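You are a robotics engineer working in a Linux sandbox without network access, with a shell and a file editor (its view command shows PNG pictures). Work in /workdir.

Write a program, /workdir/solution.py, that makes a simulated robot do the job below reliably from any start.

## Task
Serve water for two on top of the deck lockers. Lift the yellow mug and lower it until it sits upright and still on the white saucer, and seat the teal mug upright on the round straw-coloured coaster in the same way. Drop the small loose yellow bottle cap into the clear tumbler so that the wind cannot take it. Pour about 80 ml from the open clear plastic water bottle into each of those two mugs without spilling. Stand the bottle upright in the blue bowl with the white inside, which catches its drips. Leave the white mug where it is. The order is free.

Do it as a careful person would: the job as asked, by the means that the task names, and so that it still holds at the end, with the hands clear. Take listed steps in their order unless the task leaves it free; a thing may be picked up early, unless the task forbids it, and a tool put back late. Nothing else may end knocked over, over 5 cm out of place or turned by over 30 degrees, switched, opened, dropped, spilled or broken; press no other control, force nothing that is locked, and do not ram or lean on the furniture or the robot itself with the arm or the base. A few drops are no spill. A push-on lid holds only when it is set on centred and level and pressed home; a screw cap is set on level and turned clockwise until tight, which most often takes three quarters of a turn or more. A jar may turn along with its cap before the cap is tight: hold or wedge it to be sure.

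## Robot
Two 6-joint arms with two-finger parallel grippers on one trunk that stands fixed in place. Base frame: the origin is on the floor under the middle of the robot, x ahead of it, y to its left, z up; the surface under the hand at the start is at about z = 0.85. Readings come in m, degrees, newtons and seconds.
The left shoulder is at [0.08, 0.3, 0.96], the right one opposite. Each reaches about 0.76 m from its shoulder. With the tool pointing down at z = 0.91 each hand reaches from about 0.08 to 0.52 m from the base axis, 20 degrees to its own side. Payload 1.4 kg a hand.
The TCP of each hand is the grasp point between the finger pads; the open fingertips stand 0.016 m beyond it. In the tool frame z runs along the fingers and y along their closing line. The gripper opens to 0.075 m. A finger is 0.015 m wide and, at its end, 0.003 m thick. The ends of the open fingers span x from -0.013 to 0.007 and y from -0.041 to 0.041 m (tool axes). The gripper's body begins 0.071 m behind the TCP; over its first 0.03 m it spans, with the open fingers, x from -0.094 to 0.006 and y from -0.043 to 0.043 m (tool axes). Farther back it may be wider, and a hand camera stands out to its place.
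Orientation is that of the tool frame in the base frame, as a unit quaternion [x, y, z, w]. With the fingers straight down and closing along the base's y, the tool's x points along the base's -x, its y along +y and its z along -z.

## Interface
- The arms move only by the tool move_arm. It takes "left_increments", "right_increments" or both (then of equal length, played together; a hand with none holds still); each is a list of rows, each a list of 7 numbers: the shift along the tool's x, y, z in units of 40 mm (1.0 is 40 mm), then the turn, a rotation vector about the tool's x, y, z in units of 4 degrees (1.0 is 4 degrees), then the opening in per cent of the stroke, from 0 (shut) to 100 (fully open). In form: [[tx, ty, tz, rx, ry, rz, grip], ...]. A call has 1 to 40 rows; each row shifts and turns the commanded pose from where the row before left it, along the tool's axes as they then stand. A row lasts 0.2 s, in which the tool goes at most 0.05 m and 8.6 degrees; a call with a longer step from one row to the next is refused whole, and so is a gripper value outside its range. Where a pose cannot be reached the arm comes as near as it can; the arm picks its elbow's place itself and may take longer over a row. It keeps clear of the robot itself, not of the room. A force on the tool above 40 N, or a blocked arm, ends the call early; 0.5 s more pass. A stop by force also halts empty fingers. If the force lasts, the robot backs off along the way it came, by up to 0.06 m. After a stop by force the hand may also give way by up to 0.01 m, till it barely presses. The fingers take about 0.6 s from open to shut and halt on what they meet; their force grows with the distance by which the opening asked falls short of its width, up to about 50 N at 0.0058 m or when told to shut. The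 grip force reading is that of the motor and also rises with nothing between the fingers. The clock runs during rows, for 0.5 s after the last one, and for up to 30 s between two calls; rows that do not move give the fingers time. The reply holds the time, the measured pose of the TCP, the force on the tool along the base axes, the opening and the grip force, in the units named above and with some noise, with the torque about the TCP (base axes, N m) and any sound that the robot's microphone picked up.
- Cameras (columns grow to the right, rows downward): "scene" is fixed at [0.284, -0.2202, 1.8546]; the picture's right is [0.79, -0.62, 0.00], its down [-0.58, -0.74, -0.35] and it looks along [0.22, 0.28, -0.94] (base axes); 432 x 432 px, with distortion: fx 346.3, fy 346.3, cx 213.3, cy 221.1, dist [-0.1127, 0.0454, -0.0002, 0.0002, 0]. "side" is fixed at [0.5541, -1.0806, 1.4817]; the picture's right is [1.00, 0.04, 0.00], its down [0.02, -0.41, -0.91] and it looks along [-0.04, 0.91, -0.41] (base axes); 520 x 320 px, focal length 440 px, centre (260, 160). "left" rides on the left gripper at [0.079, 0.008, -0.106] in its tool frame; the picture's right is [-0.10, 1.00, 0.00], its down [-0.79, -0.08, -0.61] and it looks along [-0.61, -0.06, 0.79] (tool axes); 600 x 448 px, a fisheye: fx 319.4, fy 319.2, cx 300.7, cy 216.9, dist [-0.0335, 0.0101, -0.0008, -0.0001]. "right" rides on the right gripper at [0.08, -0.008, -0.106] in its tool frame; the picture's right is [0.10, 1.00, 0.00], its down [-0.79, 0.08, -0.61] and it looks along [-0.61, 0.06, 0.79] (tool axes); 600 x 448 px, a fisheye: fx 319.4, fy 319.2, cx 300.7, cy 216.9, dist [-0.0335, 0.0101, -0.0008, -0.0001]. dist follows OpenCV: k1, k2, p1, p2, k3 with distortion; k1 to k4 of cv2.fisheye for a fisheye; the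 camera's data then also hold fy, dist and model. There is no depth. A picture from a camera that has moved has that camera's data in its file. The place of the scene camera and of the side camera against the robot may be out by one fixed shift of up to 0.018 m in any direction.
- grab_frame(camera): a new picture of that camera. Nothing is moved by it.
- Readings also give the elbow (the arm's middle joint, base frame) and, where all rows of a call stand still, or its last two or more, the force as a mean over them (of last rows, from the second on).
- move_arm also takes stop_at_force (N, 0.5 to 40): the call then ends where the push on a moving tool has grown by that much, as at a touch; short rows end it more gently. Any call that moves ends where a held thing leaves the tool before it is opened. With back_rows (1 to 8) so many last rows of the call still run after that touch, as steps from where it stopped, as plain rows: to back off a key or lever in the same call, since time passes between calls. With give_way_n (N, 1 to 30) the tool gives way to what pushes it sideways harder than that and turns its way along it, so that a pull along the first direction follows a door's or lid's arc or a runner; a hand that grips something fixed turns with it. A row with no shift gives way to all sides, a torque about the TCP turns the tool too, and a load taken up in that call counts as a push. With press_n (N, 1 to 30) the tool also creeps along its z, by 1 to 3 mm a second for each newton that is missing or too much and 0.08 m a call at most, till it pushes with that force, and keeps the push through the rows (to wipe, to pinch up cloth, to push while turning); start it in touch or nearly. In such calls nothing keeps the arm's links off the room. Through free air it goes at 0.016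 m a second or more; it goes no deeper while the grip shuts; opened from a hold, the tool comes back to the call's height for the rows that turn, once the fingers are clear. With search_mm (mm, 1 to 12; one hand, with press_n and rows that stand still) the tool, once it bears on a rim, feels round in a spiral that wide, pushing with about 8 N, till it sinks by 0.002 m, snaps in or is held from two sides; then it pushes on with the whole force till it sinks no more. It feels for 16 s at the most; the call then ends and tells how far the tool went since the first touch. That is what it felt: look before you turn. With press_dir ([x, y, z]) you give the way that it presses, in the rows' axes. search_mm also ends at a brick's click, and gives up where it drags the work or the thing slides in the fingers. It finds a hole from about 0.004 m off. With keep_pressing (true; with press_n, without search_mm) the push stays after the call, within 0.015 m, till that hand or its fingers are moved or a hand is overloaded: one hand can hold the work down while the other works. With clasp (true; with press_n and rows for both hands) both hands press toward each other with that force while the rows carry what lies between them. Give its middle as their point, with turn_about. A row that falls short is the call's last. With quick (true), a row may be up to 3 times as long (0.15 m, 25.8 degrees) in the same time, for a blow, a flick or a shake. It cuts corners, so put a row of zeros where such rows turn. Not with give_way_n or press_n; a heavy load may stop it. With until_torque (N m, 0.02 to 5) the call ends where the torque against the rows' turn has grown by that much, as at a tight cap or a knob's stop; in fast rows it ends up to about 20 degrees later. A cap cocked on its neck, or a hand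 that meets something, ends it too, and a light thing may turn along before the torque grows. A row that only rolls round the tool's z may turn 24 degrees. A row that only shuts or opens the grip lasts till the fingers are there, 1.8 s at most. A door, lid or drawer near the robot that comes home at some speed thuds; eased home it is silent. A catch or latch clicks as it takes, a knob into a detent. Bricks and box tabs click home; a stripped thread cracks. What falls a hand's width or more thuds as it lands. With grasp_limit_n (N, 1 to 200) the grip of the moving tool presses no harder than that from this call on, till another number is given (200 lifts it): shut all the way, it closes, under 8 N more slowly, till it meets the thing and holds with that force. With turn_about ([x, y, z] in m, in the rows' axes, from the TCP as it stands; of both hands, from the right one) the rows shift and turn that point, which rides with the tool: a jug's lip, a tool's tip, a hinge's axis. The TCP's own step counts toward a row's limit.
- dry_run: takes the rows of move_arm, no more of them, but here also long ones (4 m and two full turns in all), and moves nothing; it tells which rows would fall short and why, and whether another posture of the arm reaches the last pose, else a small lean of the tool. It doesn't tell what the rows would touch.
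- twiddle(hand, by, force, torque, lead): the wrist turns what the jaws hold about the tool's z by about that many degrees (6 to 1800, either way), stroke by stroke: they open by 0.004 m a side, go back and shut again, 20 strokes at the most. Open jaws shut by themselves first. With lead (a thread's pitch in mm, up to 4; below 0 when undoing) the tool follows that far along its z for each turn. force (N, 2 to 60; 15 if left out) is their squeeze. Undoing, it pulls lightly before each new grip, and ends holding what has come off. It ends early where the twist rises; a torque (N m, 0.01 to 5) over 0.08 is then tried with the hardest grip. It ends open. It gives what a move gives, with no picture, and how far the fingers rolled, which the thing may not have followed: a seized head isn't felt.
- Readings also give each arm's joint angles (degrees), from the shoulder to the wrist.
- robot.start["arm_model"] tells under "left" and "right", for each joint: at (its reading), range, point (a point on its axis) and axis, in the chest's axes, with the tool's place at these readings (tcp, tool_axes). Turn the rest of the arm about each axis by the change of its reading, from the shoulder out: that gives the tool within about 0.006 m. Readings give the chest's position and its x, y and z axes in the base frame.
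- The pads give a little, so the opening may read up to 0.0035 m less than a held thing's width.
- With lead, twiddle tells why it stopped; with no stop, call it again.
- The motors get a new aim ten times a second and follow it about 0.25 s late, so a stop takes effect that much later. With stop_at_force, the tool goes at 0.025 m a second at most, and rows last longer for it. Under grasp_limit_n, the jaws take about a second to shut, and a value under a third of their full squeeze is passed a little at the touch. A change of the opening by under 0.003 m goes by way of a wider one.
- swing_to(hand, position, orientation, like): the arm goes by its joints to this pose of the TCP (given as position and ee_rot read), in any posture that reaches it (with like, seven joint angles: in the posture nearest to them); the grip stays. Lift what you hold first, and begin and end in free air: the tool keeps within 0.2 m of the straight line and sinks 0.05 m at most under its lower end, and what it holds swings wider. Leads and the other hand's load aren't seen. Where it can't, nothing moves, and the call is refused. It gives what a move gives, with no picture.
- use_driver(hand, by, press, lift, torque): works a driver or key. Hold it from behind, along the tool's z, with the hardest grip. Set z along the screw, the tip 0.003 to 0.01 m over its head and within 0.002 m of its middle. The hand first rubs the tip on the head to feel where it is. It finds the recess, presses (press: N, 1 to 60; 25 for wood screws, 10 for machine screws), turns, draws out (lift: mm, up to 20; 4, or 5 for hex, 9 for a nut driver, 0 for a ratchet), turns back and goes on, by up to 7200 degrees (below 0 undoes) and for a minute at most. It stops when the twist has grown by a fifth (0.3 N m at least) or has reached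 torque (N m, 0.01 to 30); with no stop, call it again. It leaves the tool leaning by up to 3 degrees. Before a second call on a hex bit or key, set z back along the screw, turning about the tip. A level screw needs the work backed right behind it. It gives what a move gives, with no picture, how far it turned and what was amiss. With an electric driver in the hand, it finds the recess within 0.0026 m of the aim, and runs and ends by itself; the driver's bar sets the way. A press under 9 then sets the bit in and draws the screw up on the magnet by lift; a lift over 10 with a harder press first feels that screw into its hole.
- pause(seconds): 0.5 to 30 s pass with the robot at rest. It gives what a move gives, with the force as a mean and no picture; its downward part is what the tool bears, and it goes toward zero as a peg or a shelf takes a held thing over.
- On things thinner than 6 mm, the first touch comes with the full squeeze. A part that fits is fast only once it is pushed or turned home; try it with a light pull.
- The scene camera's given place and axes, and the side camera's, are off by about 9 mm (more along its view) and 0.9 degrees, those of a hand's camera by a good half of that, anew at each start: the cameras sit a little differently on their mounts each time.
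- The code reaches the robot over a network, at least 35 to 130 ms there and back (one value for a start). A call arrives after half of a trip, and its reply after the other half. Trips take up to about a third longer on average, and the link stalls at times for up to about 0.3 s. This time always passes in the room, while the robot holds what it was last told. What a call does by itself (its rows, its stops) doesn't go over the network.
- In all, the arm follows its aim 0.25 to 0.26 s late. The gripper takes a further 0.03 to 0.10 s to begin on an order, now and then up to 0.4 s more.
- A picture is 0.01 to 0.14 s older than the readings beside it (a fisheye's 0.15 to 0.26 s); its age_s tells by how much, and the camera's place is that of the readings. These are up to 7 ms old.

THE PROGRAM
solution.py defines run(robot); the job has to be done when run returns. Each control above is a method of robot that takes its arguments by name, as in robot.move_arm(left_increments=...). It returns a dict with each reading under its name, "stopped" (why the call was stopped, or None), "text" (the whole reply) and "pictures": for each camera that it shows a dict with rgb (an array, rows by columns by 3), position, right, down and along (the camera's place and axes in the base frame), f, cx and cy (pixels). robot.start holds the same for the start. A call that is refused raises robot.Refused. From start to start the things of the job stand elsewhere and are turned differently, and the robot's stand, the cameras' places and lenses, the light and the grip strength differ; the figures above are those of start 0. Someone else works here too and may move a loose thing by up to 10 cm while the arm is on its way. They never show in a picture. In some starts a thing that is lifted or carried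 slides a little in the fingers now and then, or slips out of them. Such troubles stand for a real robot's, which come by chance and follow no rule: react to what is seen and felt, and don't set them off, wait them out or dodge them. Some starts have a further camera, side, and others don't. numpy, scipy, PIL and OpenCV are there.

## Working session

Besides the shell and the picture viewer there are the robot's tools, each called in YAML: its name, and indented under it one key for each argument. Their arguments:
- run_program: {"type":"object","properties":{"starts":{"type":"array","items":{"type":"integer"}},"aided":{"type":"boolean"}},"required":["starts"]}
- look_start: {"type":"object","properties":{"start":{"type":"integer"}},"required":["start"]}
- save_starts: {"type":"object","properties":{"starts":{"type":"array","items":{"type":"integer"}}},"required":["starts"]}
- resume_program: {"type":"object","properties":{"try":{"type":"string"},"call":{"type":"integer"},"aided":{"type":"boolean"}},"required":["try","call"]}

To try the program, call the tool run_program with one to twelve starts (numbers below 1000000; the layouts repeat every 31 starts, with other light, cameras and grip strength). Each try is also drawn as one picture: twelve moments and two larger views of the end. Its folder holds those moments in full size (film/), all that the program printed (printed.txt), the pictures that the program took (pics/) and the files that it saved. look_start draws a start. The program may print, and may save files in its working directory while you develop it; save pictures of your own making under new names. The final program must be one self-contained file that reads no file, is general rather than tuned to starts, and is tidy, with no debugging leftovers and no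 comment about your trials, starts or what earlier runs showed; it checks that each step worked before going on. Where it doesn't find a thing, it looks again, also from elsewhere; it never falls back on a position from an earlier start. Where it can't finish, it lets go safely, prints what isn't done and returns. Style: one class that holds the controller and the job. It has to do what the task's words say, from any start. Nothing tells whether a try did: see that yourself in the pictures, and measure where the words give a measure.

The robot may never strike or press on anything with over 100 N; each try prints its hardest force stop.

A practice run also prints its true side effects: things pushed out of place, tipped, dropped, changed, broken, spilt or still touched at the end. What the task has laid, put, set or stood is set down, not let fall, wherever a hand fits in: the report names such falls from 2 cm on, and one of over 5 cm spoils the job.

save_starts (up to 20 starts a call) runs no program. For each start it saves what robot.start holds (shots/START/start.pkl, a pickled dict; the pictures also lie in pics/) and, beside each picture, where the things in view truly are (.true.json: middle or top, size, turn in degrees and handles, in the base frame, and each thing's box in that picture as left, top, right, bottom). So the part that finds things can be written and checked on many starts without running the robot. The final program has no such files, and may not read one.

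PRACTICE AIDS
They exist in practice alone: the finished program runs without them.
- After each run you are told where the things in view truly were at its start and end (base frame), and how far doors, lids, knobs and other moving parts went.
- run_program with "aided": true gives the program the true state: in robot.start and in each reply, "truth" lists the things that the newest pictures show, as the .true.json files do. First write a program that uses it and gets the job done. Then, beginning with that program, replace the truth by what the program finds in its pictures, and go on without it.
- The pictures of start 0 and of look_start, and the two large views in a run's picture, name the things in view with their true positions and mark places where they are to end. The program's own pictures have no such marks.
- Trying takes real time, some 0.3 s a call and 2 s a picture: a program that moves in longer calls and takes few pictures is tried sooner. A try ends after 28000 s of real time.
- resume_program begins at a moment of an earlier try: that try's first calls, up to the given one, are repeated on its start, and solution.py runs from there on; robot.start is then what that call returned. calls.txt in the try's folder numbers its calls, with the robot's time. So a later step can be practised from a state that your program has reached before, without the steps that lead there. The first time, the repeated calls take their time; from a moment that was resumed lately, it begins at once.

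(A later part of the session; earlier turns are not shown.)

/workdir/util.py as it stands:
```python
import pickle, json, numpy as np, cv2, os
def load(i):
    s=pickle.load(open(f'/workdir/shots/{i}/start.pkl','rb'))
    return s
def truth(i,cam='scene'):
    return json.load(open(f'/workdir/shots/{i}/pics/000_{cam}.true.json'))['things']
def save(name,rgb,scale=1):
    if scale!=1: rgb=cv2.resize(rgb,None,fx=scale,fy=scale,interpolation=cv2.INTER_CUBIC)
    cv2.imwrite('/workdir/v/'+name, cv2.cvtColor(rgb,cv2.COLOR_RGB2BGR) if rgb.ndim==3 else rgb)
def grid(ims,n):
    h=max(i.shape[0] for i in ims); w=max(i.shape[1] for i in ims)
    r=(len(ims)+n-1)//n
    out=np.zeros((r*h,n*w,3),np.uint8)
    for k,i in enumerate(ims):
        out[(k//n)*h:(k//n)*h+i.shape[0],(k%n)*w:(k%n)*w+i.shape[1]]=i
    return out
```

View /workdir/v/s0.png

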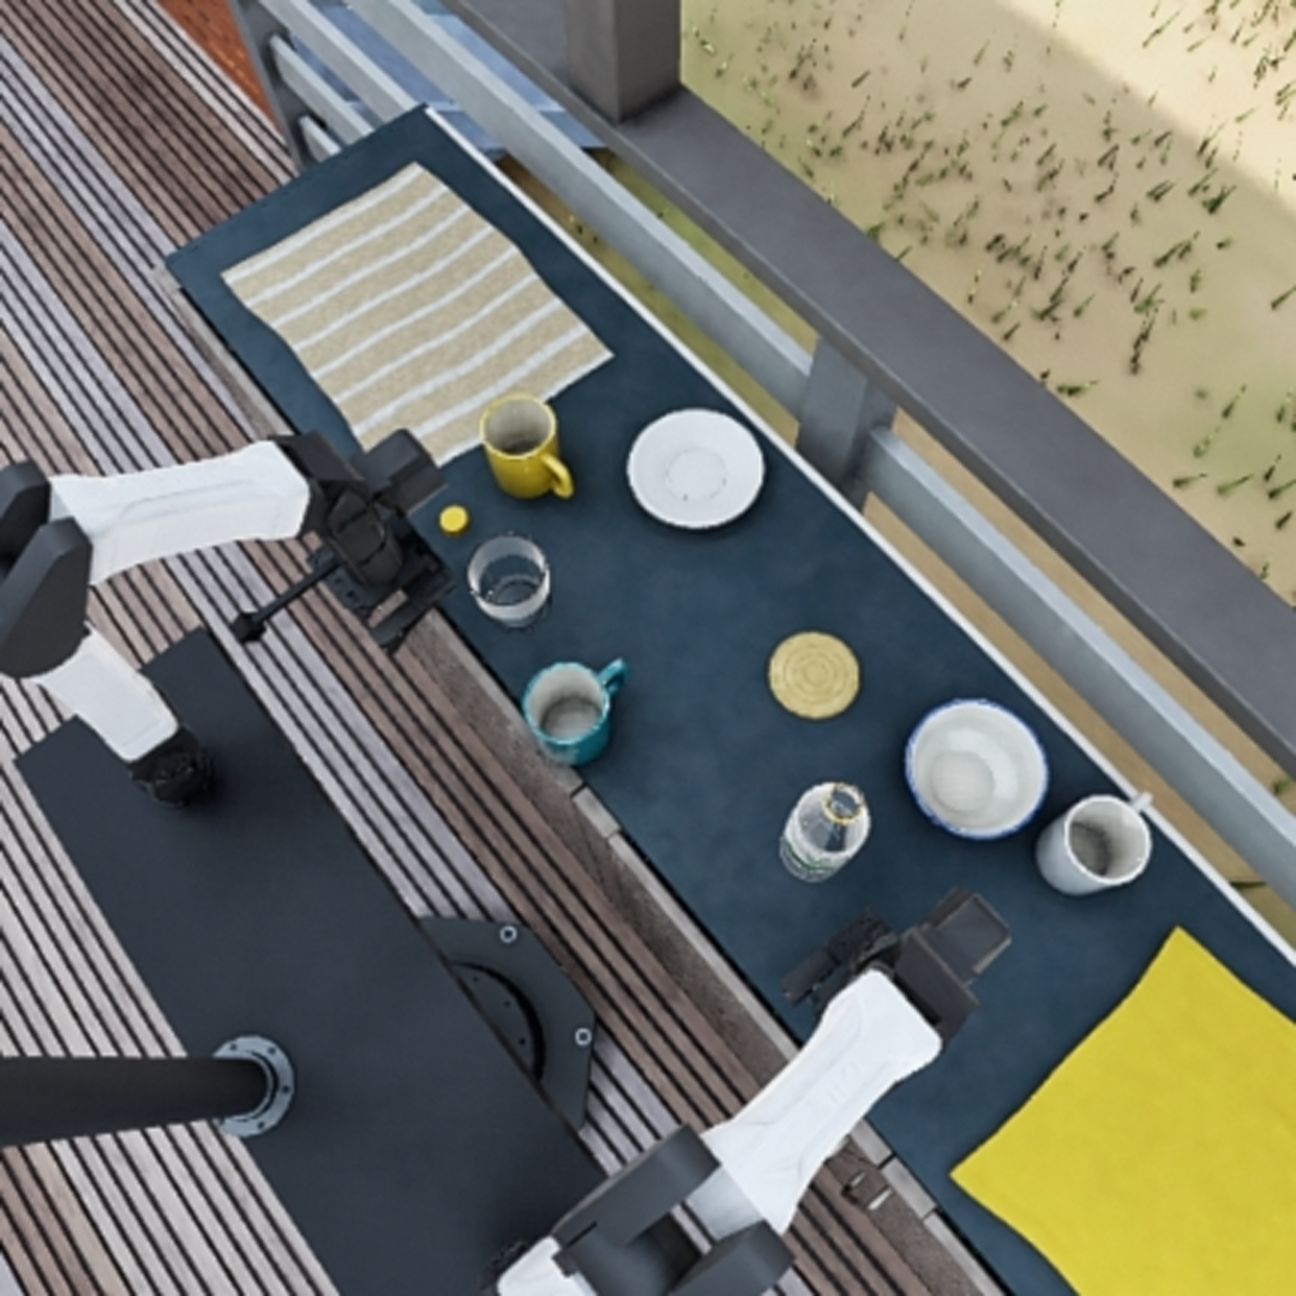

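View /workdir/v/d0.png

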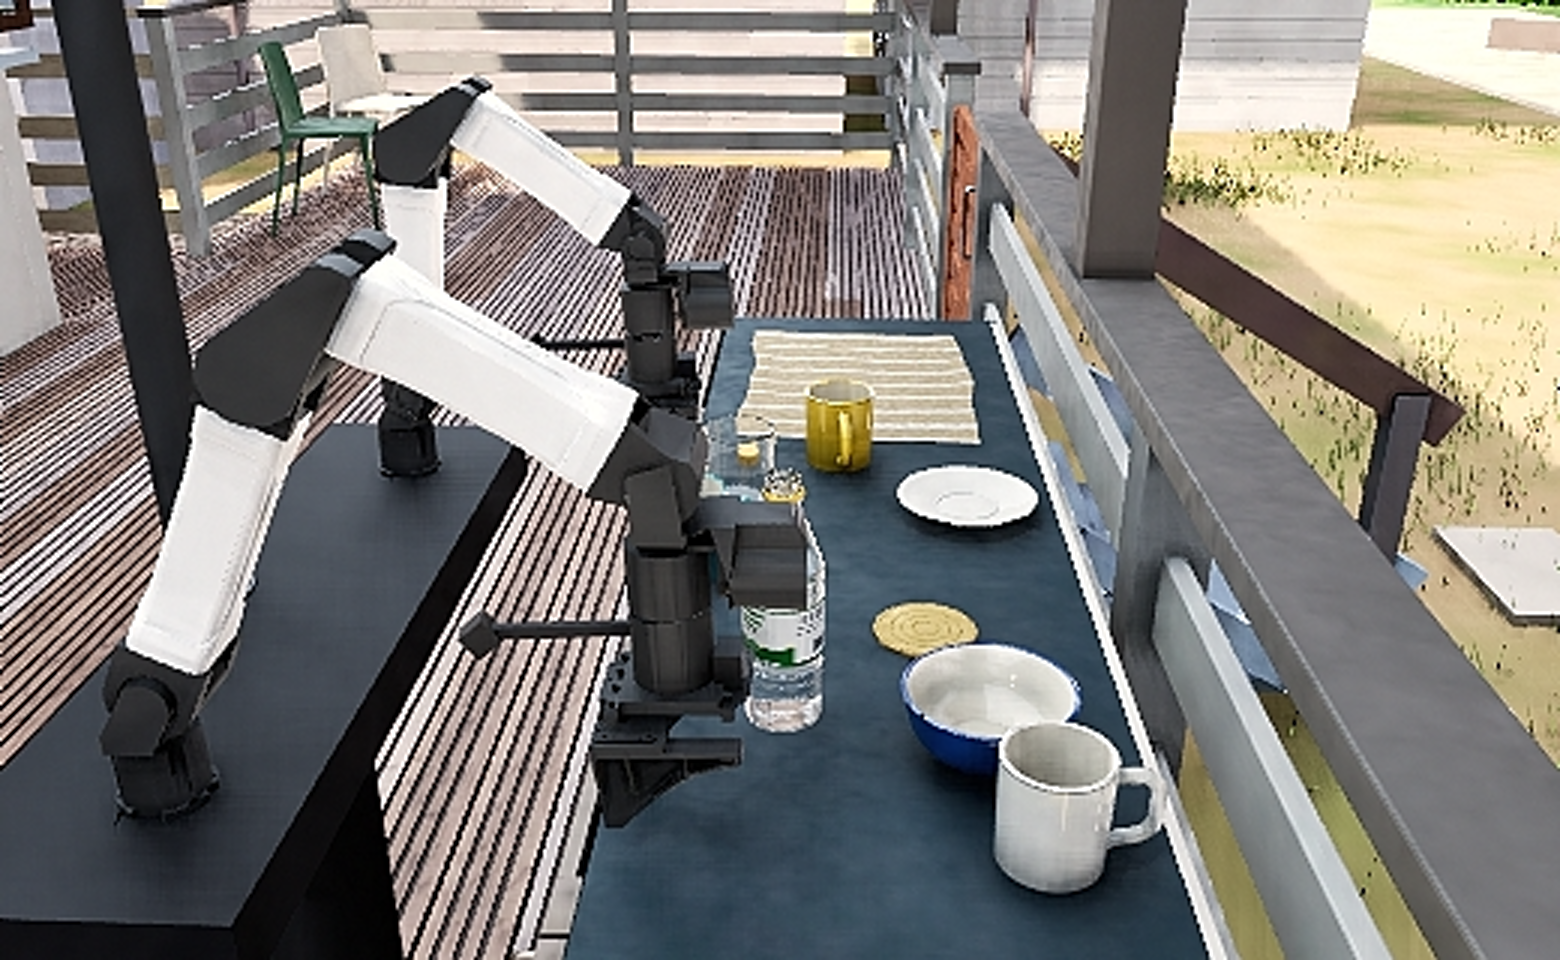

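```bash
cd /workdir; python3 -c "
from util import *
ims=[]
for i in range(31):
    s=load(i); im=s['pictures']['scene']['rgb'].copy(); cv2.putText(im,str(i),(5,25),0,0.9,(255,0,0),2); ims.append(im)
save('g0.png',grid(ims[:16],4)); save('g1.png',grid(ims[16:],4))
for i in range(31):
    th={}
    for c in ['scene','side','left','right']:
        for t in truth(i,c):
            th[(t['name'],tuple(t['centre']))]=t
    print(i,' | '.join('%s %.2f %.2f%s'%(t['name'].split()[-1][:4],t['centre'][0],t['centre'][1],(' y%d'%t['yaw']) if t['name']=='mug' else '') for t in sorted(th.values(),key=lambda t:t['name']) if t['centre'][2]>0.8), 'z',set(t['foot_top_z'][0] for t in th.values() if t['centre'][2]>0.8 and 'foot_top_z' in t))
"
```

```text
0 bowl 0.67 -0.21 | clot 0.58 -0.62 | tumb 0.44 0.23 | lid 0.45 0.35 | mug 0.42 0.08 y3 | mug 0.56 0.34 y-84 | mug 0.72 -0.34 y0 | mat 0.58 0.63 | bott 0.51 -0.16 | sauc 0.69 0.23 | coas 0.63 -0.03 z {0.85}
1 bowl 0.49 -0.29 | tumb 0.51 0.15 | lid 0.48 0.27 | mug 0.52 -0.01 y-67 | mug 0.64 0.26 y-16 | mat 0.58 0.58 | bott 0.47 -0.15 | sauc 0.70 0.10 | coas 0.74 -0.09 z {0.85}
2 bowl 0.50 -0.32 | tumb 0.41 0.05 | lid 0.41 0.27 | mug 0.43 -0.05 y-2 | mug 0.55 0.27 y-26 | mug 0.68 -0.42 y0 | mat 0.58 0.58 | bott 0.55 -0.19 | sauc 0.56 0.10 | coas 0.66 -0.04 z {0.85}
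3 bowl 0.56 -0.36 | clot 0.63 -0.62 | tumb 0.48 0.19 | lid 0.46 0.32 | mug 0.47 0.06 y83 | mug 0.61 0.33 y-43 | mug 0.73 -0.37 y0 | mat 0.63 0.63 | bott 0.48 -0.08 | sauc 0.64 0.12 | coas 0.65 -0.09 z {0.85}
4 bowl 0.56 -0.35 | clot 0.63 -0.62 | tumb 0.49 0.17 | lid 0.47 0.32 | mug 0.48 -0.00 y142 | mug 0.60 0.34 y-73 | mug 0.74 -0.37 y0 | mat 0.63 0.63 | bott 0.55 -0.14 | sauc 0.71 0.16 | coas 0.71 0.00 z {0.85}
5 bowl 0.51 -0.32 | clot 0.63 -0.67 | tumb 0.51 0.07 | lid 0.47 0.27 | mug 0.49 -0.03 y0 | mug 0.65 0.28 y153 | mug 0.73 -0.42 y0 | mat 0.63 0.58 | bott 0.47 -0.13 | sauc 0.71 0.12 | coas 0.69 -0.14 z {0.85}
6 bowl 0.57 -0.27 | clot 0.63 -0.57 | tumb 0.49 0.28 | lid 0.50 0.41 | mug 0.52 0.10 y89 | mug 0.64 0.40 y0 | mug 0.77 -0.28 y0 | bott 0.61 -0.01 | sauc 0.69 0.26 | coas 0.73 -0.03 z {0.85}
7 bowl 0.53 -0.23 | clot 0.63 -0.62 | tumb 0.48 0.12 | lid 0.47 0.32 | mug 0.49 0.02 y0 | mug 0.65 0.33 y100 | mug 0.73 -0.37 y0 | mat 0.63 0.63 | bott 0.53 -0.10 | sauc 0.61 0.16 | coas 0.72 -0.02 z {0.85}
8 bowl 0.52 -0.29 | clot 0.58 -0.57 | tumb 0.43 0.26 | lid 0.43 0.37 | mug 0.42 0.05 y-81 | mug 0.55 0.39 y106 | mug 0.70 -0.32 y0 | bott 0.55 -0.07 | sauc 0.59 0.22 | coas 0.69 0.05 z {0.85}
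9 bowl 0.59 -0.26 | clot 0.63 -0.62 | tumb 0.48 0.18 | lid 0.50 0.36 | mug 0.54 0.05 y-11 | mug 0.67 0.36 y-12 | mug 0.77 -0.33 y0 | mat 0.63 0.63 | bott 0.52 -0.07 | sauc 0.67 0.21 | coas 0.74 -0.04 z {0.85}
10 bowl 0.65 -0.40 | clot 0.63 -0.67 | tumb 0.46 0.16 | lid 0.54 0.27 | mug 0.51 -0.07 y-75 | mug 0.74 0.27 y84 | mug 0.81 -0.42 y0 | mat 0.63 0.58 | bott 0.52 -0.19 | sauc 0.70 0.11 | coas 0.69 -0.11 z {0.85}
11 bowl 0.52 -0.30 | clot 0.63 -0.62 | tumb 0.48 0.17 | lid 0.47 0.32 | mug 0.50 0.02 y0 | mug 0.63 0.28 y-172 | mug 0.74 -0.37 y0 | mat 0.63 0.63 | bott 0.55 -0.15 | sauc 0.62 0.15 | coas 0.69 -0.03 z {0.85}
12 bowl 0.54 -0.24 | clot 0.63 -0.57 | tumb 0.47 0.28 | lid 0.47 0.37 | mug 0.50 0.07 y0 | mug 0.63 0.41 y161 | mug 0.74 -0.32 y0 | bott 0.46 -0.05 | sauc 0.77 0.18 | coas 0.68 -0.06 z {0.85}
13 bowl 0.51 -0.32 | clot 0.58 -0.67 | tumb 0.43 0.10 | lid 0.42 0.27 | mug 0.46 -0.05 y-101 | mug 0.56 0.26 y-148 | mug 0.69 -0.42 y0 | mat 0.58 0.58 | bott 0.48 -0.17 | sauc 0.66 0.07 | coas 0.67 -0.13 z {0.85}
14 bowl 0.54 -0.26 | clot 0.63 -0.62 | tumb 0.53 0.12 | lid 0.47 0.32 | mug 0.50 0.02 y0 | mug 0.75 0.33 y-2 | mug 0.74 -0.37 y0 | mat 0.63 0.63 | bott 0.55 -0.09 | sauc 0.71 0.20 | coas 0.70 -0.04 z {0.85}
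15 bowl 0.47 -0.23 | clot 0.58 -0.57 | tumb 0.43 0.33 | lid 0.45 0.41 | mug 0.44 0.15 y84 | mug 0.59 0.40 y0 | mug 0.72 -0.28 y0 | bott 0.51 -0.04 | sauc 0.58 0.26 | coas 0.68 0.02 z {0.85}
16 bowl 0.51 -0.25 | tumb 0.46 0.18 | lid 0.46 0.32 | mug 0.51 -0.02 y-89 | mug 0.67 0.32 y154 | mug 0.73 -0.37 y0 | mat 0.63 0.63 | bott 0.53 -0.12 | sauc 0.60 0.17 | coas 0.64 -0.08 z {0.85}
17 bowl 0.51 -0.25 | clot 0.63 -0.62 | tumb 0.48 0.24 | lid 0.47 0.32 | mug 0.50 -0.02 y-171 | mug 0.56 0.36 y-8 | mug 0.73 -0.37 y0 | bott 0.57 -0.12 | sauc 0.74 0.18 | coas 0.70 -0.04 z {0.85}
18 bowl 0.56 -0.34 | clot 0.58 -0.67 | tumb 0.45 0.10 | lid 0.45 0.29 | mug 0.48 -0.06 y54 | mug 0.63 0.29 y144 | mug 0.72 -0.40 y0 | mat 0.58 0.58 | bott 0.66 -0.16 | sauc 0.64 0.12 | coas 0.65 -0.05 z {0.85}
19 bowl 0.53 -0.37 | clot 0.63 -0.67 | tumb 0.48 0.07 | lid 0.48 0.27 | mug 0.50 -0.06 y155 | mug 0.62 0.26 y-129 | mug 0.75 -0.42 y0 | mat 0.63 0.58 | bott 0.57 -0.23 | sauc 0.68 0.10 | coas 0.69 -0.06 z {0.85}
20 bowl 0.72 -0.26 | clot 0.58 -0.67 | tumb 0.47 0.17 | lid 0.49 0.27 | mug 0.46 -0.14 y110 | mug 0.72 0.25 y-179 | mug 0.76 -0.42 y0 | mat 0.58 0.58 | bott 0.56 -0.17 | sauc 0.67 0.09 | coas 0.69 -0.08 z {0.85}
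21 bowl 0.59 -0.27 | clot 0.68 -0.57 | tumb 0.52 0.21 | lid 0.52 0.37 | mug 0.59 0.07 y179 | mug 0.78 0.34 y-8 | mug 0.79 -0.32 y0 | bott 0.56 -0.08 | sauc 0.67 0.20 | coas 0.71 -0.05 z {0.85}
22 bowl 0.57 -0.26 | clot 0.63 -0.62 | tumb 0.47 0.15 | lid 0.53 0.32 | mug 0.48 -0.07 y-131 | mug 0.65 0.31 y-127 | mug 0.80 -0.37 y0 | mat 0.63 0.63 | bott 0.72 -0.17 | sauc 0.66 0.13 | coas 0.64 -0.04 z {0.85}
23 bowl 0.51 -0.37 | clot 0.58 -0.67 | tumb 0.46 0.18 | lid 0.43 0.27 | mug 0.44 -0.06 y-88 | mug 0.66 0.28 y-36 | mug 0.70 -0.42 y0 | mat 0.58 0.58 | bott 0.55 -0.16 | sauc 0.60 0.11 | coas 0.69 -0.03 z {0.85}
24 bowl 0.47 -0.24 | clot 0.58 -0.62 | tumb 0.44 0.24 | lid 0.45 0.36 | mug 0.45 0.04 y-50 | mug 0.59 0.35 y0 | mug 0.72 -0.33 y0 | bott 0.45 -0.09 | sauc 0.64 0.21 | coas 0.63 -0.05 z {0.85}
25 bowl 0.51 -0.30 | clot 0.58 -0.67 | tumb 0.45 0.15 | lid 0.48 0.27 | mug 0.47 -0.02 y-153 | mug 0.67 0.29 y-131 | mug 0.75 -0.42 y0 | mat 0.58 0.58 | bott 0.64 -0.18 | sauc 0.68 0.12 | coas 0.70 -0.04 z {0.85}
26 bowl 0.45 -0.49 | tumb 0.44 0.03 | lid 0.48 0.17 | mug 0.48 -0.10 y157 | mug 0.65 0.20 y4 | mug 0.75 -0.52 y0 | mat 0.58 0.48 | bott 0.68 -0.27 | sauc 0.72 0.02 | coas 0.75 -0.13 z {0.85}
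27 bowl 0.54 -0.29 | clot 0.63 -0.62 | tumb 0.48 0.12 | lid 0.47 0.32 | mug 0.49 -0.10 y92 | mug 0.61 0.34 y35 | mug 0.73 -0.37 y0 | mat 0.63 0.63 | bott 0.63 -0.11 | sauc 0.63 0.16 | coas 0.61 0.00 z {0.85}
28 bowl 0.55 -0.29 | clot 0.58 -0.62 | tumb 0.45 0.23 | lid 0.48 0.32 | mug 0.45 -0.00 y-33 | mug 0.69 0.33 y-175 | mug 0.75 -0.37 y0 | mat 0.58 0.63 | bott 0.65 -0.12 | sauc 0.68 0.14 | coas 0.63 0.00 z {0.85}
29 bowl 0.53 -0.29 | clot 0.58 -0.62 | tumb 0.45 0.27 | lid 0.45 0.35 | mug 0.44 0.05 y-143 | mug 0.59 0.34 y0 | mug 0.72 -0.34 y0 | mat 0.58 0.63 | bott 0.52 -0.12 | sauc 0.62 0.19 | coas 0.65 -0.01 z {0.85}
30 bowl 0.50 -0.33 | tumb 0.45 0.18 | lid 0.47 0.27 | mug 0.46 -0.05 y-94 | mug 0.68 0.26 y-128 | mug 0.74 -0.42 y0 | mat 0.58 0.58 | bott 0.65 -0.19 | sauc 0.62 0.10 | coas 0.67 -0.05 z {0.85}
```

View /workdir/v/g0.png

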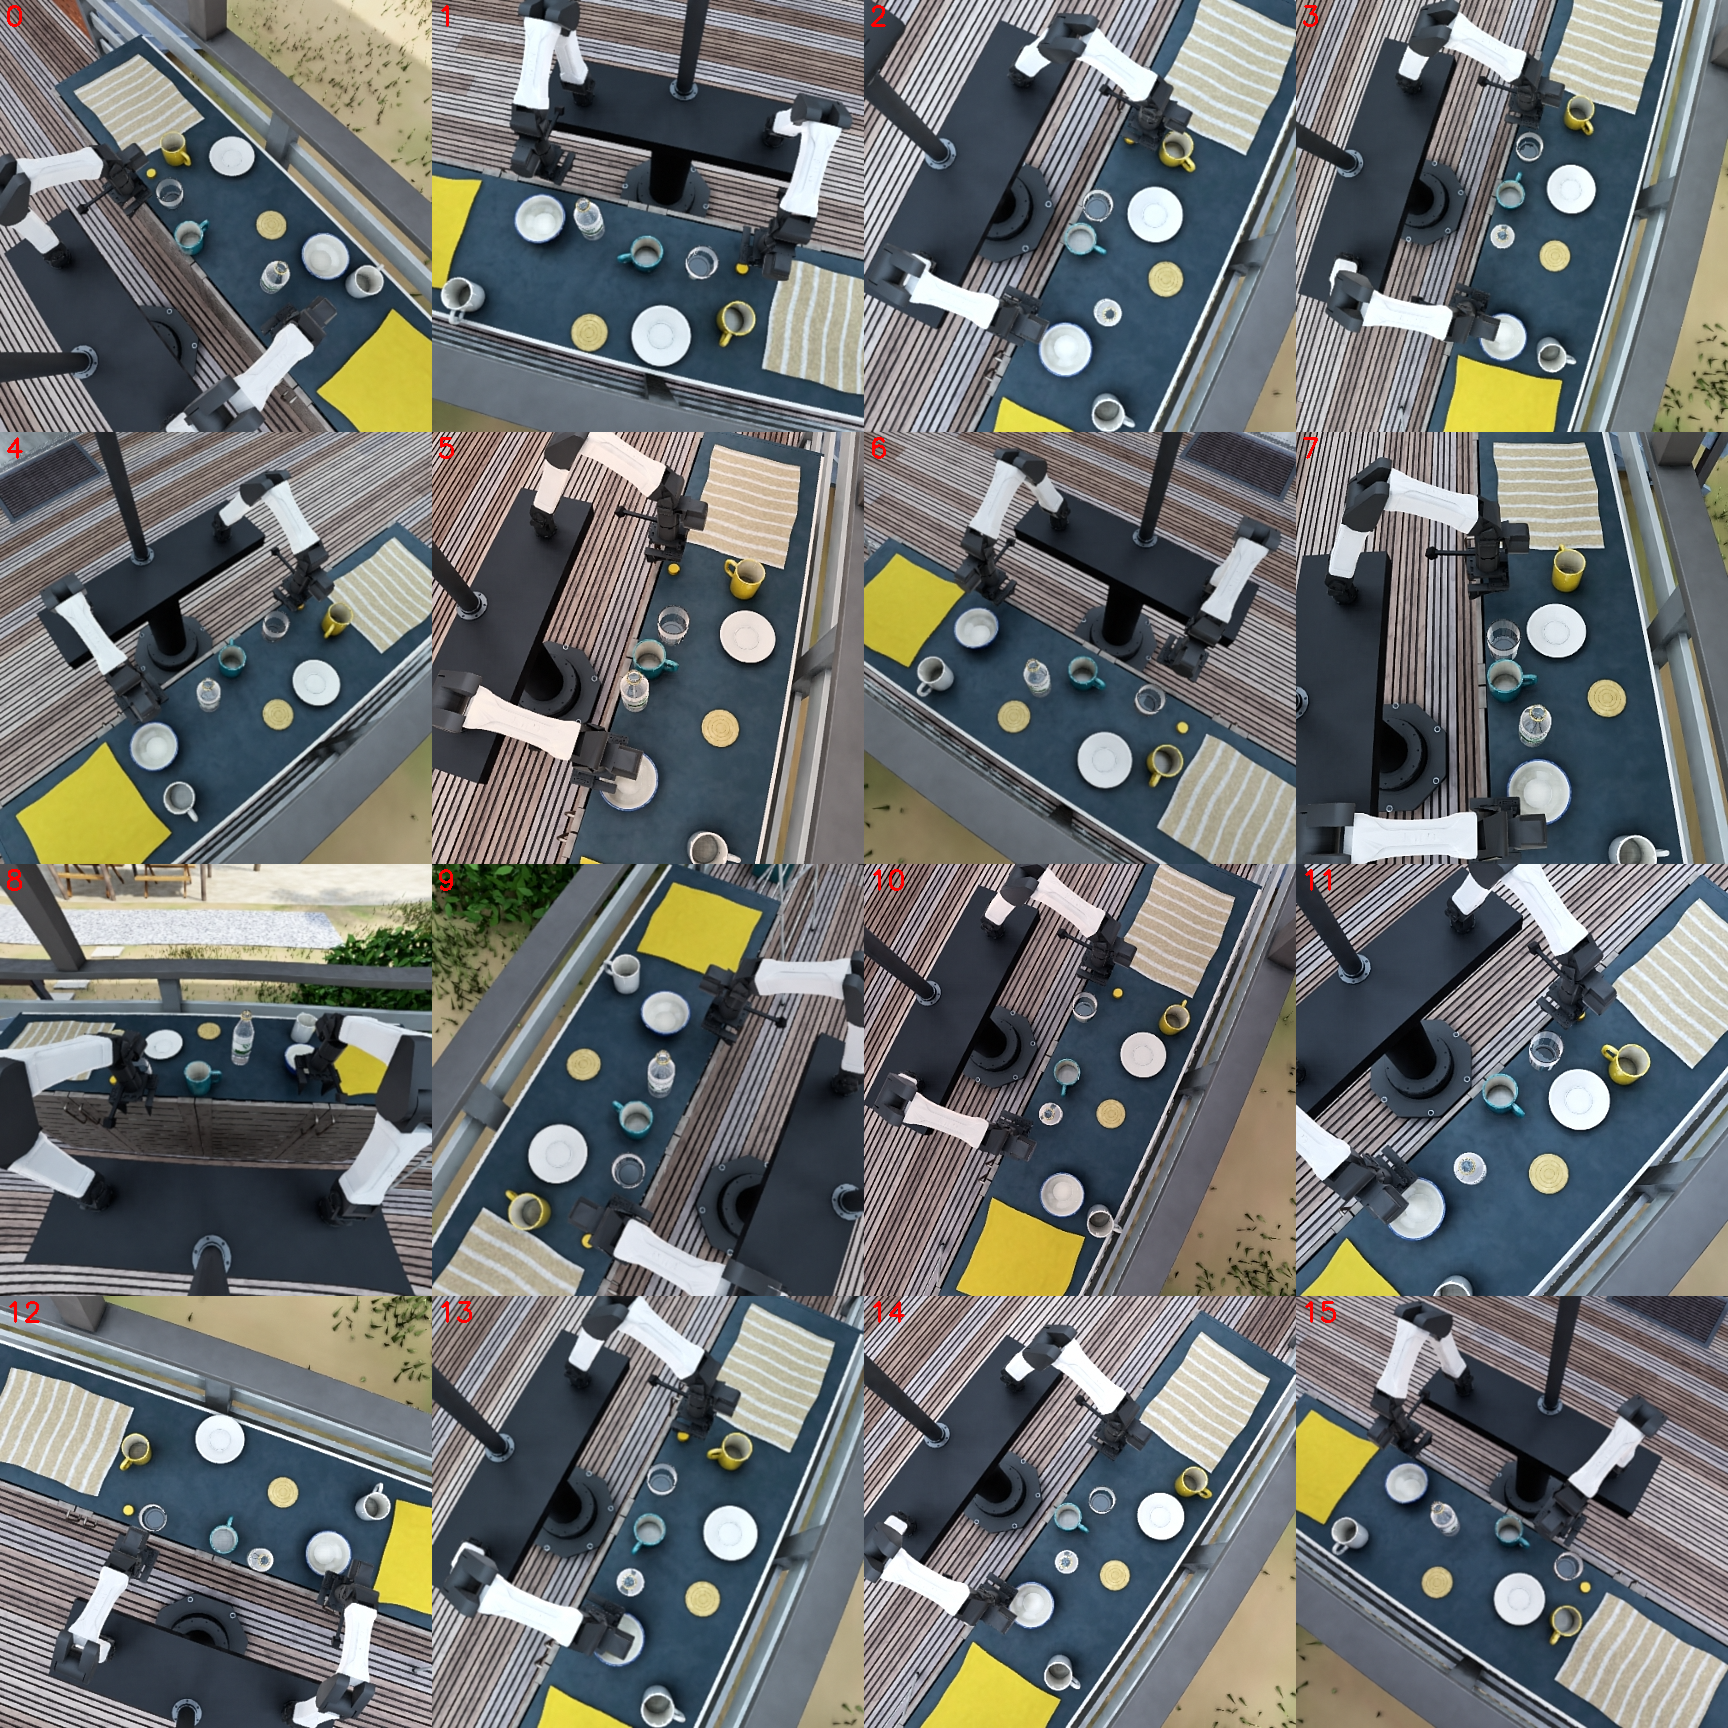

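View /workdir/v/g1.png

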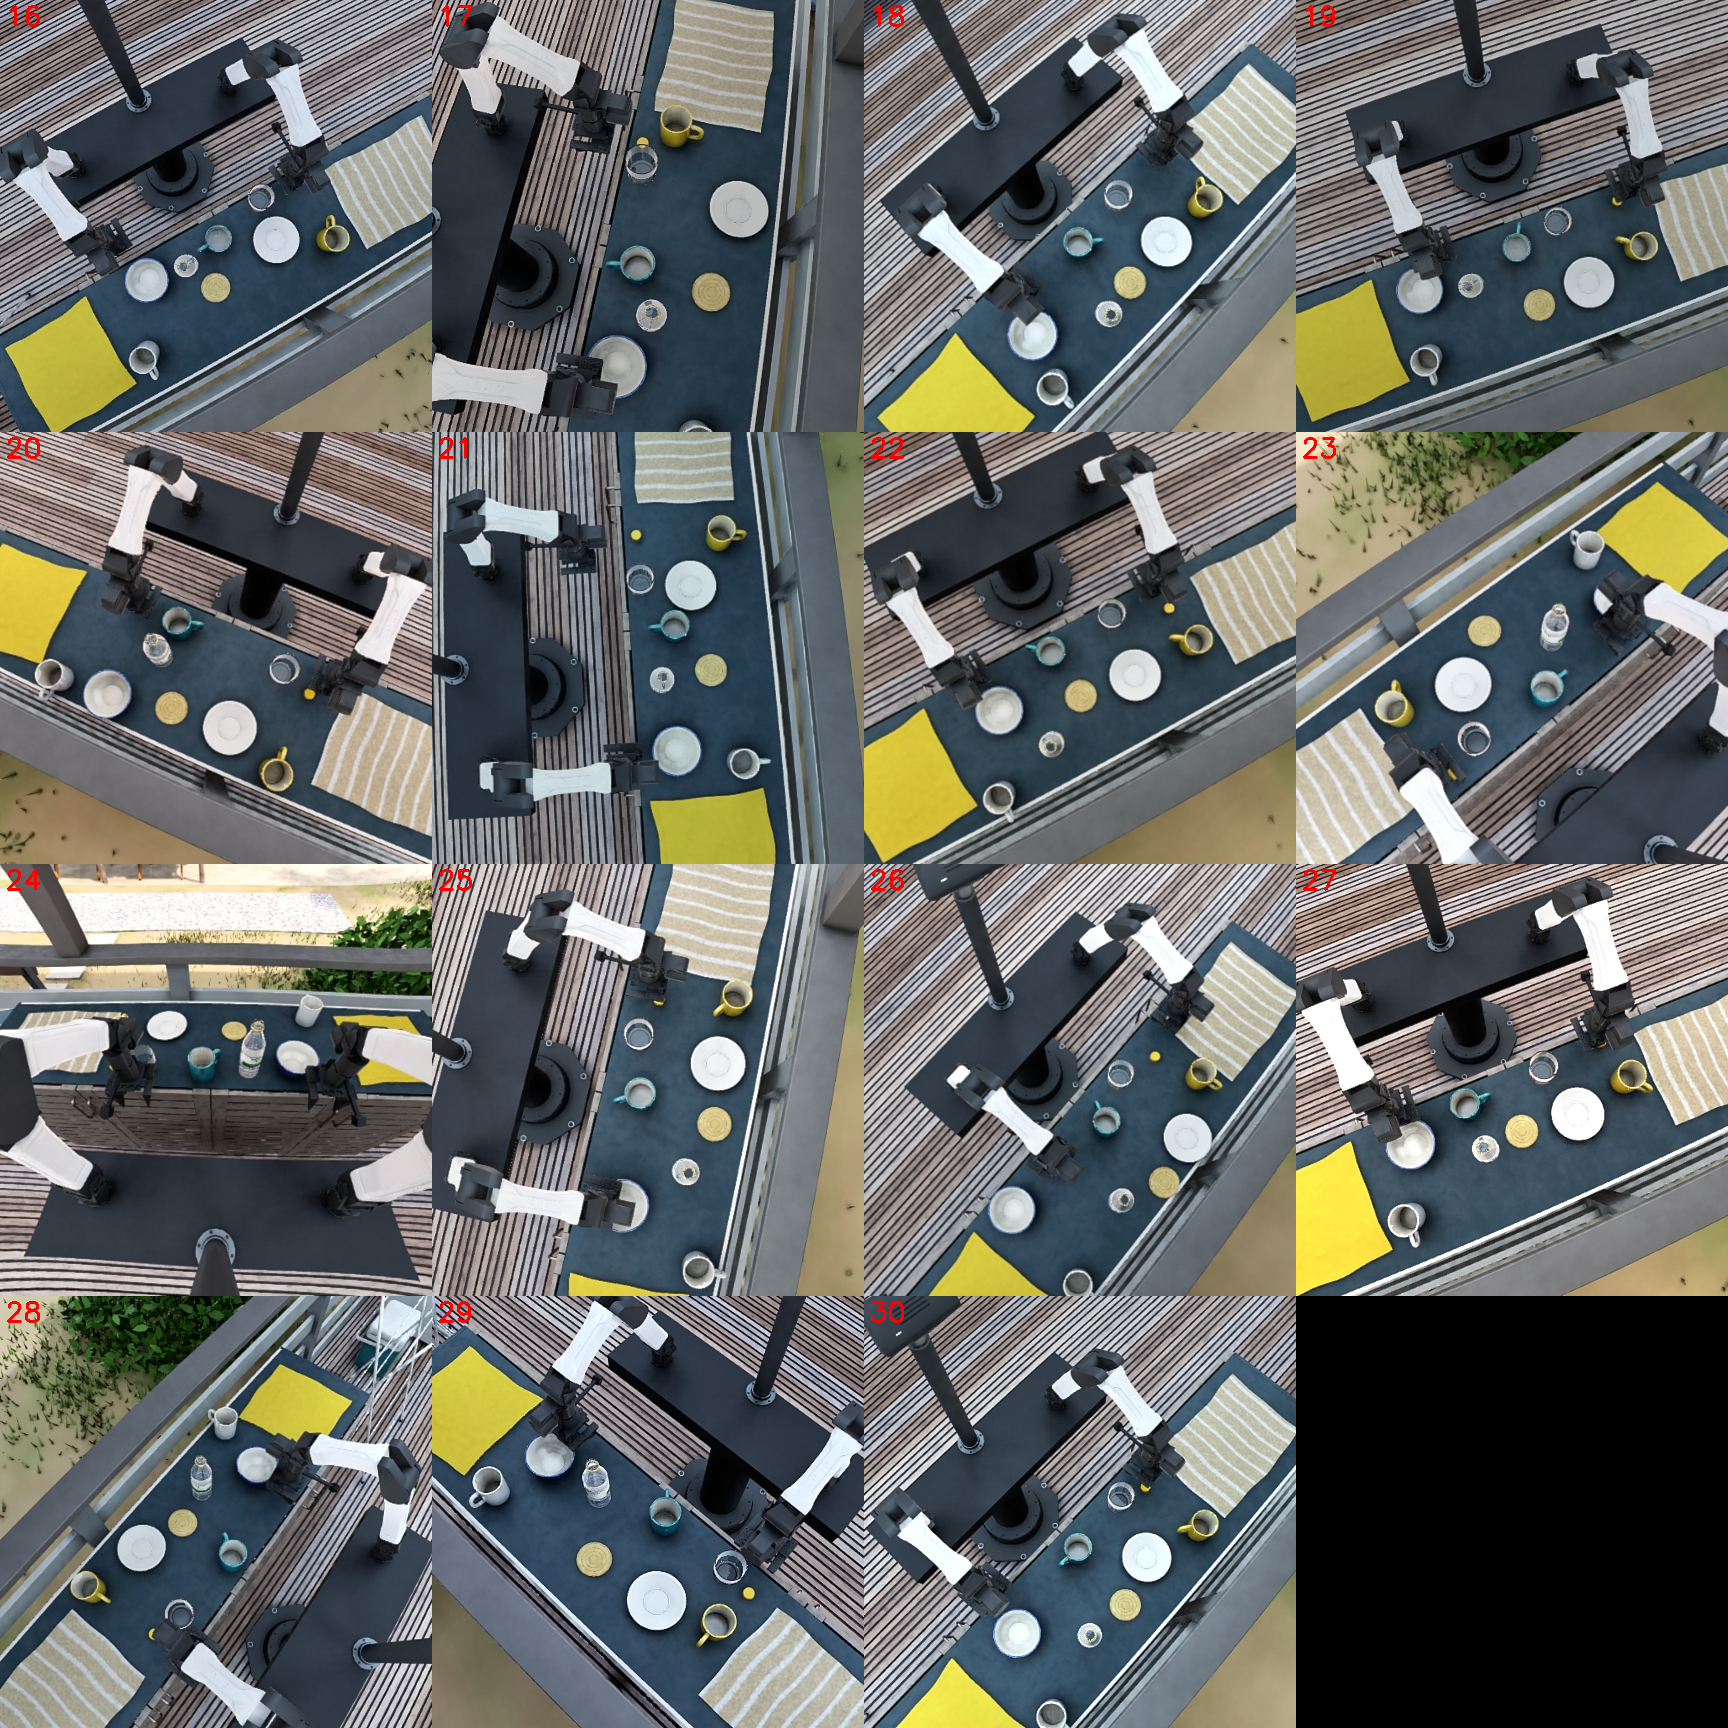

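```bash
cd /workdir; python3 -c "
from util import *
ims=[]
for i in range(31):
    s=load(i); p=s['pictures']['side']; im=p['rgb'].copy(); cv2.putText(im,str(i),(5,25),0,0.9,(255,0,0),2); ims.append(cv2.resize(im,None,fx=.65,fy=.65,interpolation=cv2.INTER_AREA))
    print(i,p['position'],p['along'],p['f'],p['rgb'].shape, s['pictures']['scene'].get('model'), s['pictures']['scene'].get('dist'))
save('g2.png',grid(ims,5))
sz={}
for i in range(31):
    for t in truth(i):
        if 'size' in t: sz.setdefault(t['name'],set()).add(tuple(t['size']))
print(sz)
"
```

```text
0 [ 0.5541 -1.0806  1.4817] [-0.0388  0.9125 -0.4072] 439.6 (320, 520, 3) radial [-0.1127  0.0454 -0.0002  0.0002  0.    ]
1 [0.8059 0.5937 1.5589] [-0.3068 -0.6919 -0.6536] 304.8 (320, 520, 3) radial [-0.1127  0.0454 -0.0002  0.0002  0.    ]
2 [ 0.7955 -0.6374  1.5426] [-0.4562  0.626  -0.6324] 412.8 (320, 520, 3) radial [-0.1127  0.0454 -0.0002  0.0002  0.    ]
3 [ 1.2986 -0.6798  1.7373] [-0.6471  0.4958 -0.5791] 439.6 (320, 520, 3) radial [-0.1127  0.0454 -0.0002  0.0002  0.    ]
4 [1.2099 0.149  1.5677] [-0.7493 -0.1547 -0.644 ] 354.1 (320, 520, 3) radial [-0.1127  0.0454 -0.0002  0.0002  0.    ]
5 [1.0108 0.0219 1.7626] [-0.542  -0.0505 -0.8388] 362.1 (320, 520, 3) radial [-0.1127  0.0454 -0.0002  0.0002  0.    ]
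6 [0.5228 0.7269 1.5922] [-0.0596 -0.7332 -0.6774] 290.4 (320, 520, 3) radial [-0.1127  0.0454 -0.0002  0.0002  0.    ]
7 [1.2261 0.0495 1.4936] [-0.8288  0.0282 -0.5588] 422.1 (320, 520, 3) radial [-0.1127  0.0454 -0.0002  0.0002  0.    ]
8 [ 1.0396 -0.4677  1.5031] [-0.6737  0.4795 -0.5624] 439.6 (320, 520, 3) radial [-0.1127  0.0454 -0.0002  0.0002  0.    ]
9 [ 0.9189 -0.4622  1.6623] [-0.4796  0.5006 -0.7207] 413.0 (320, 520, 3) radial [-0.1127  0.0454 -0.0002  0.0002  0.    ]
10 [ 1.2021 -0.0407  1.6756] [-0.6974 -0.0289 -0.7161] 434.5 (320, 520, 3) radial [-0.1127  0.0454 -0.0002  0.0002  0.    ]
11 [-0.2227  0.7251  2.2865] [ 0.4654 -0.4298 -0.7738] 439.6 (320, 520, 3) radial [-0.1127  0.0454 -0.0002  0.0002  0.    ]
12 [ 0.8967 -0.5375  1.5753] [-0.4776  0.6024 -0.6395] 439.6 (320, 520, 3) radial [-0.1127  0.0454 -0.0002  0.0002  0.    ]
13 [ 1.0596 -0.8093  1.7427] [-0.4742  0.6416 -0.6028] 439.6 (320, 520, 3) radial [-0.1127  0.0454 -0.0002  0.0002  0.    ]
14 [1.2622 0.1298 1.5448] [-0.7842 -0.0789 -0.6154] 413.6 (320, 520, 3) radial [-0.1127  0.0454 -0.0002  0.0002  0.    ]
15 [ 0.7972 -0.6495  2.0096] [-0.323   0.5267 -0.7863] 439.6 (320, 520, 3) radial [-0.1127  0.0454 -0.0002  0.0002  0.    ]
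16 [1.1233 0.248  1.6097] [-0.6975 -0.2274 -0.6795] 342.4 (320, 520, 3) radial [-0.1127  0.0454 -0.0002  0.0002  0.    ]
17 [1.281  0.0806 1.5087] [-0.8336 -0.0169 -0.5521] 439.6 (320, 520, 3) radial [-0.1127  0.0454 -0.0002  0.0002  0.    ]
18 [1.0885 0.3294 1.575 ] [-0.6554 -0.3737 -0.6564] 334.2 (320, 520, 3) radial [-0.1127  0.0454 -0.0002  0.0002  0.    ]
19 [0.8759 0.3158 1.7502] [-0.4172 -0.3783 -0.8264] 281.1 (320, 520, 3) radial [-0.1127  0.0454 -0.0002  0.0002  0.    ]
20 [ 0.8126 -0.644   2.0281] [-0.2466  0.4923 -0.8348] 439.6 (320, 520, 3) radial [-0.1127  0.0454 -0.0002  0.0002  0.    ]
21 [0.4946 0.6853 1.6633] [ 0.0804 -0.6924 -0.717 ] 305.0 (320, 520, 3) radial [-0.1127  0.0454 -0.0002  0.0002  0.    ]
22 [ 0.9577 -0.5289  1.5117] [-0.5501  0.5848 -0.5962] 439.6 (320, 520, 3) radial [-0.1127  0.0454 -0.0002  0.0002  0.    ]
23 [ 0.7545 -1.2023  1.5288] [-0.2517  0.8656 -0.4329] 439.6 (320, 520, 3) radial [-0.1127  0.0454 -0.0002  0.0002  0.    ]
24 [0.8244 0.4058 1.7252] [-0.4591 -0.3546 -0.8145] 276.7 (320, 520, 3) radial [-0.1127  0.0454 -0.0002  0.0002  0.    ]
25 [ 0.2066 -0.7562  1.9789] [ 0.1939  0.5919 -0.7824] 439.6 (320, 520, 3) radial [-0.1127  0.0454 -0.0002  0.0002  0.    ]
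26 [ 0.6996 -0.8149  1.6346] [-0.3024  0.6451 -0.7018] 375.5 (320, 520, 3) radial [-0.1127  0.0454 -0.0002  0.0002  0.    ]
27 [0.4525 0.6777 1.6436] [-0.0174 -0.7039 -0.7101] 297.4 (320, 520, 3) radial [-0.1127  0.0454 -0.0002  0.0002  0.    ]
28 [0.5377 0.8759 1.9561] [-0.0575 -0.6707 -0.7395] 426.5 (320, 520, 3) radial [-0.1127  0.0454 -0.0002  0.0002  0.    ]
29 [-0.0562  0.5227  2.0181] [ 0.4488 -0.3871 -0.8055] 439.6 (320, 520, 3) radial [-0.1127  0.0454 -0.0002  0.0002  0.    ]
30 [ 1.4595 -0.2904  1.7836] [-0.7622  0.2274 -0.6061] 439.6 (320, 520, 3) radial [-0.1127  0.0454 -0.0002  0.0002  0.    ]
{'mug': {(0.117, 0.078, 0.088)}, 'woven coaster': {(0.094, 0.094, 0.005)}, 'lid': {(0.032, 0.032, 0.013)}, 'deck tumbler': {(0.08, 0.078, 0.092)}, 'saucer': {(0.15, 0.148, 0.02)}, 'picnic water bottle': {(0.064, 0.064, 0.213)}, 'bowl': {(0.136, 0.133, 0.059)}, 'beaker': {(0.076, 0.072, 0.105)}, 'steel boule': {(0.073, 0.073, 0.073)}}
```

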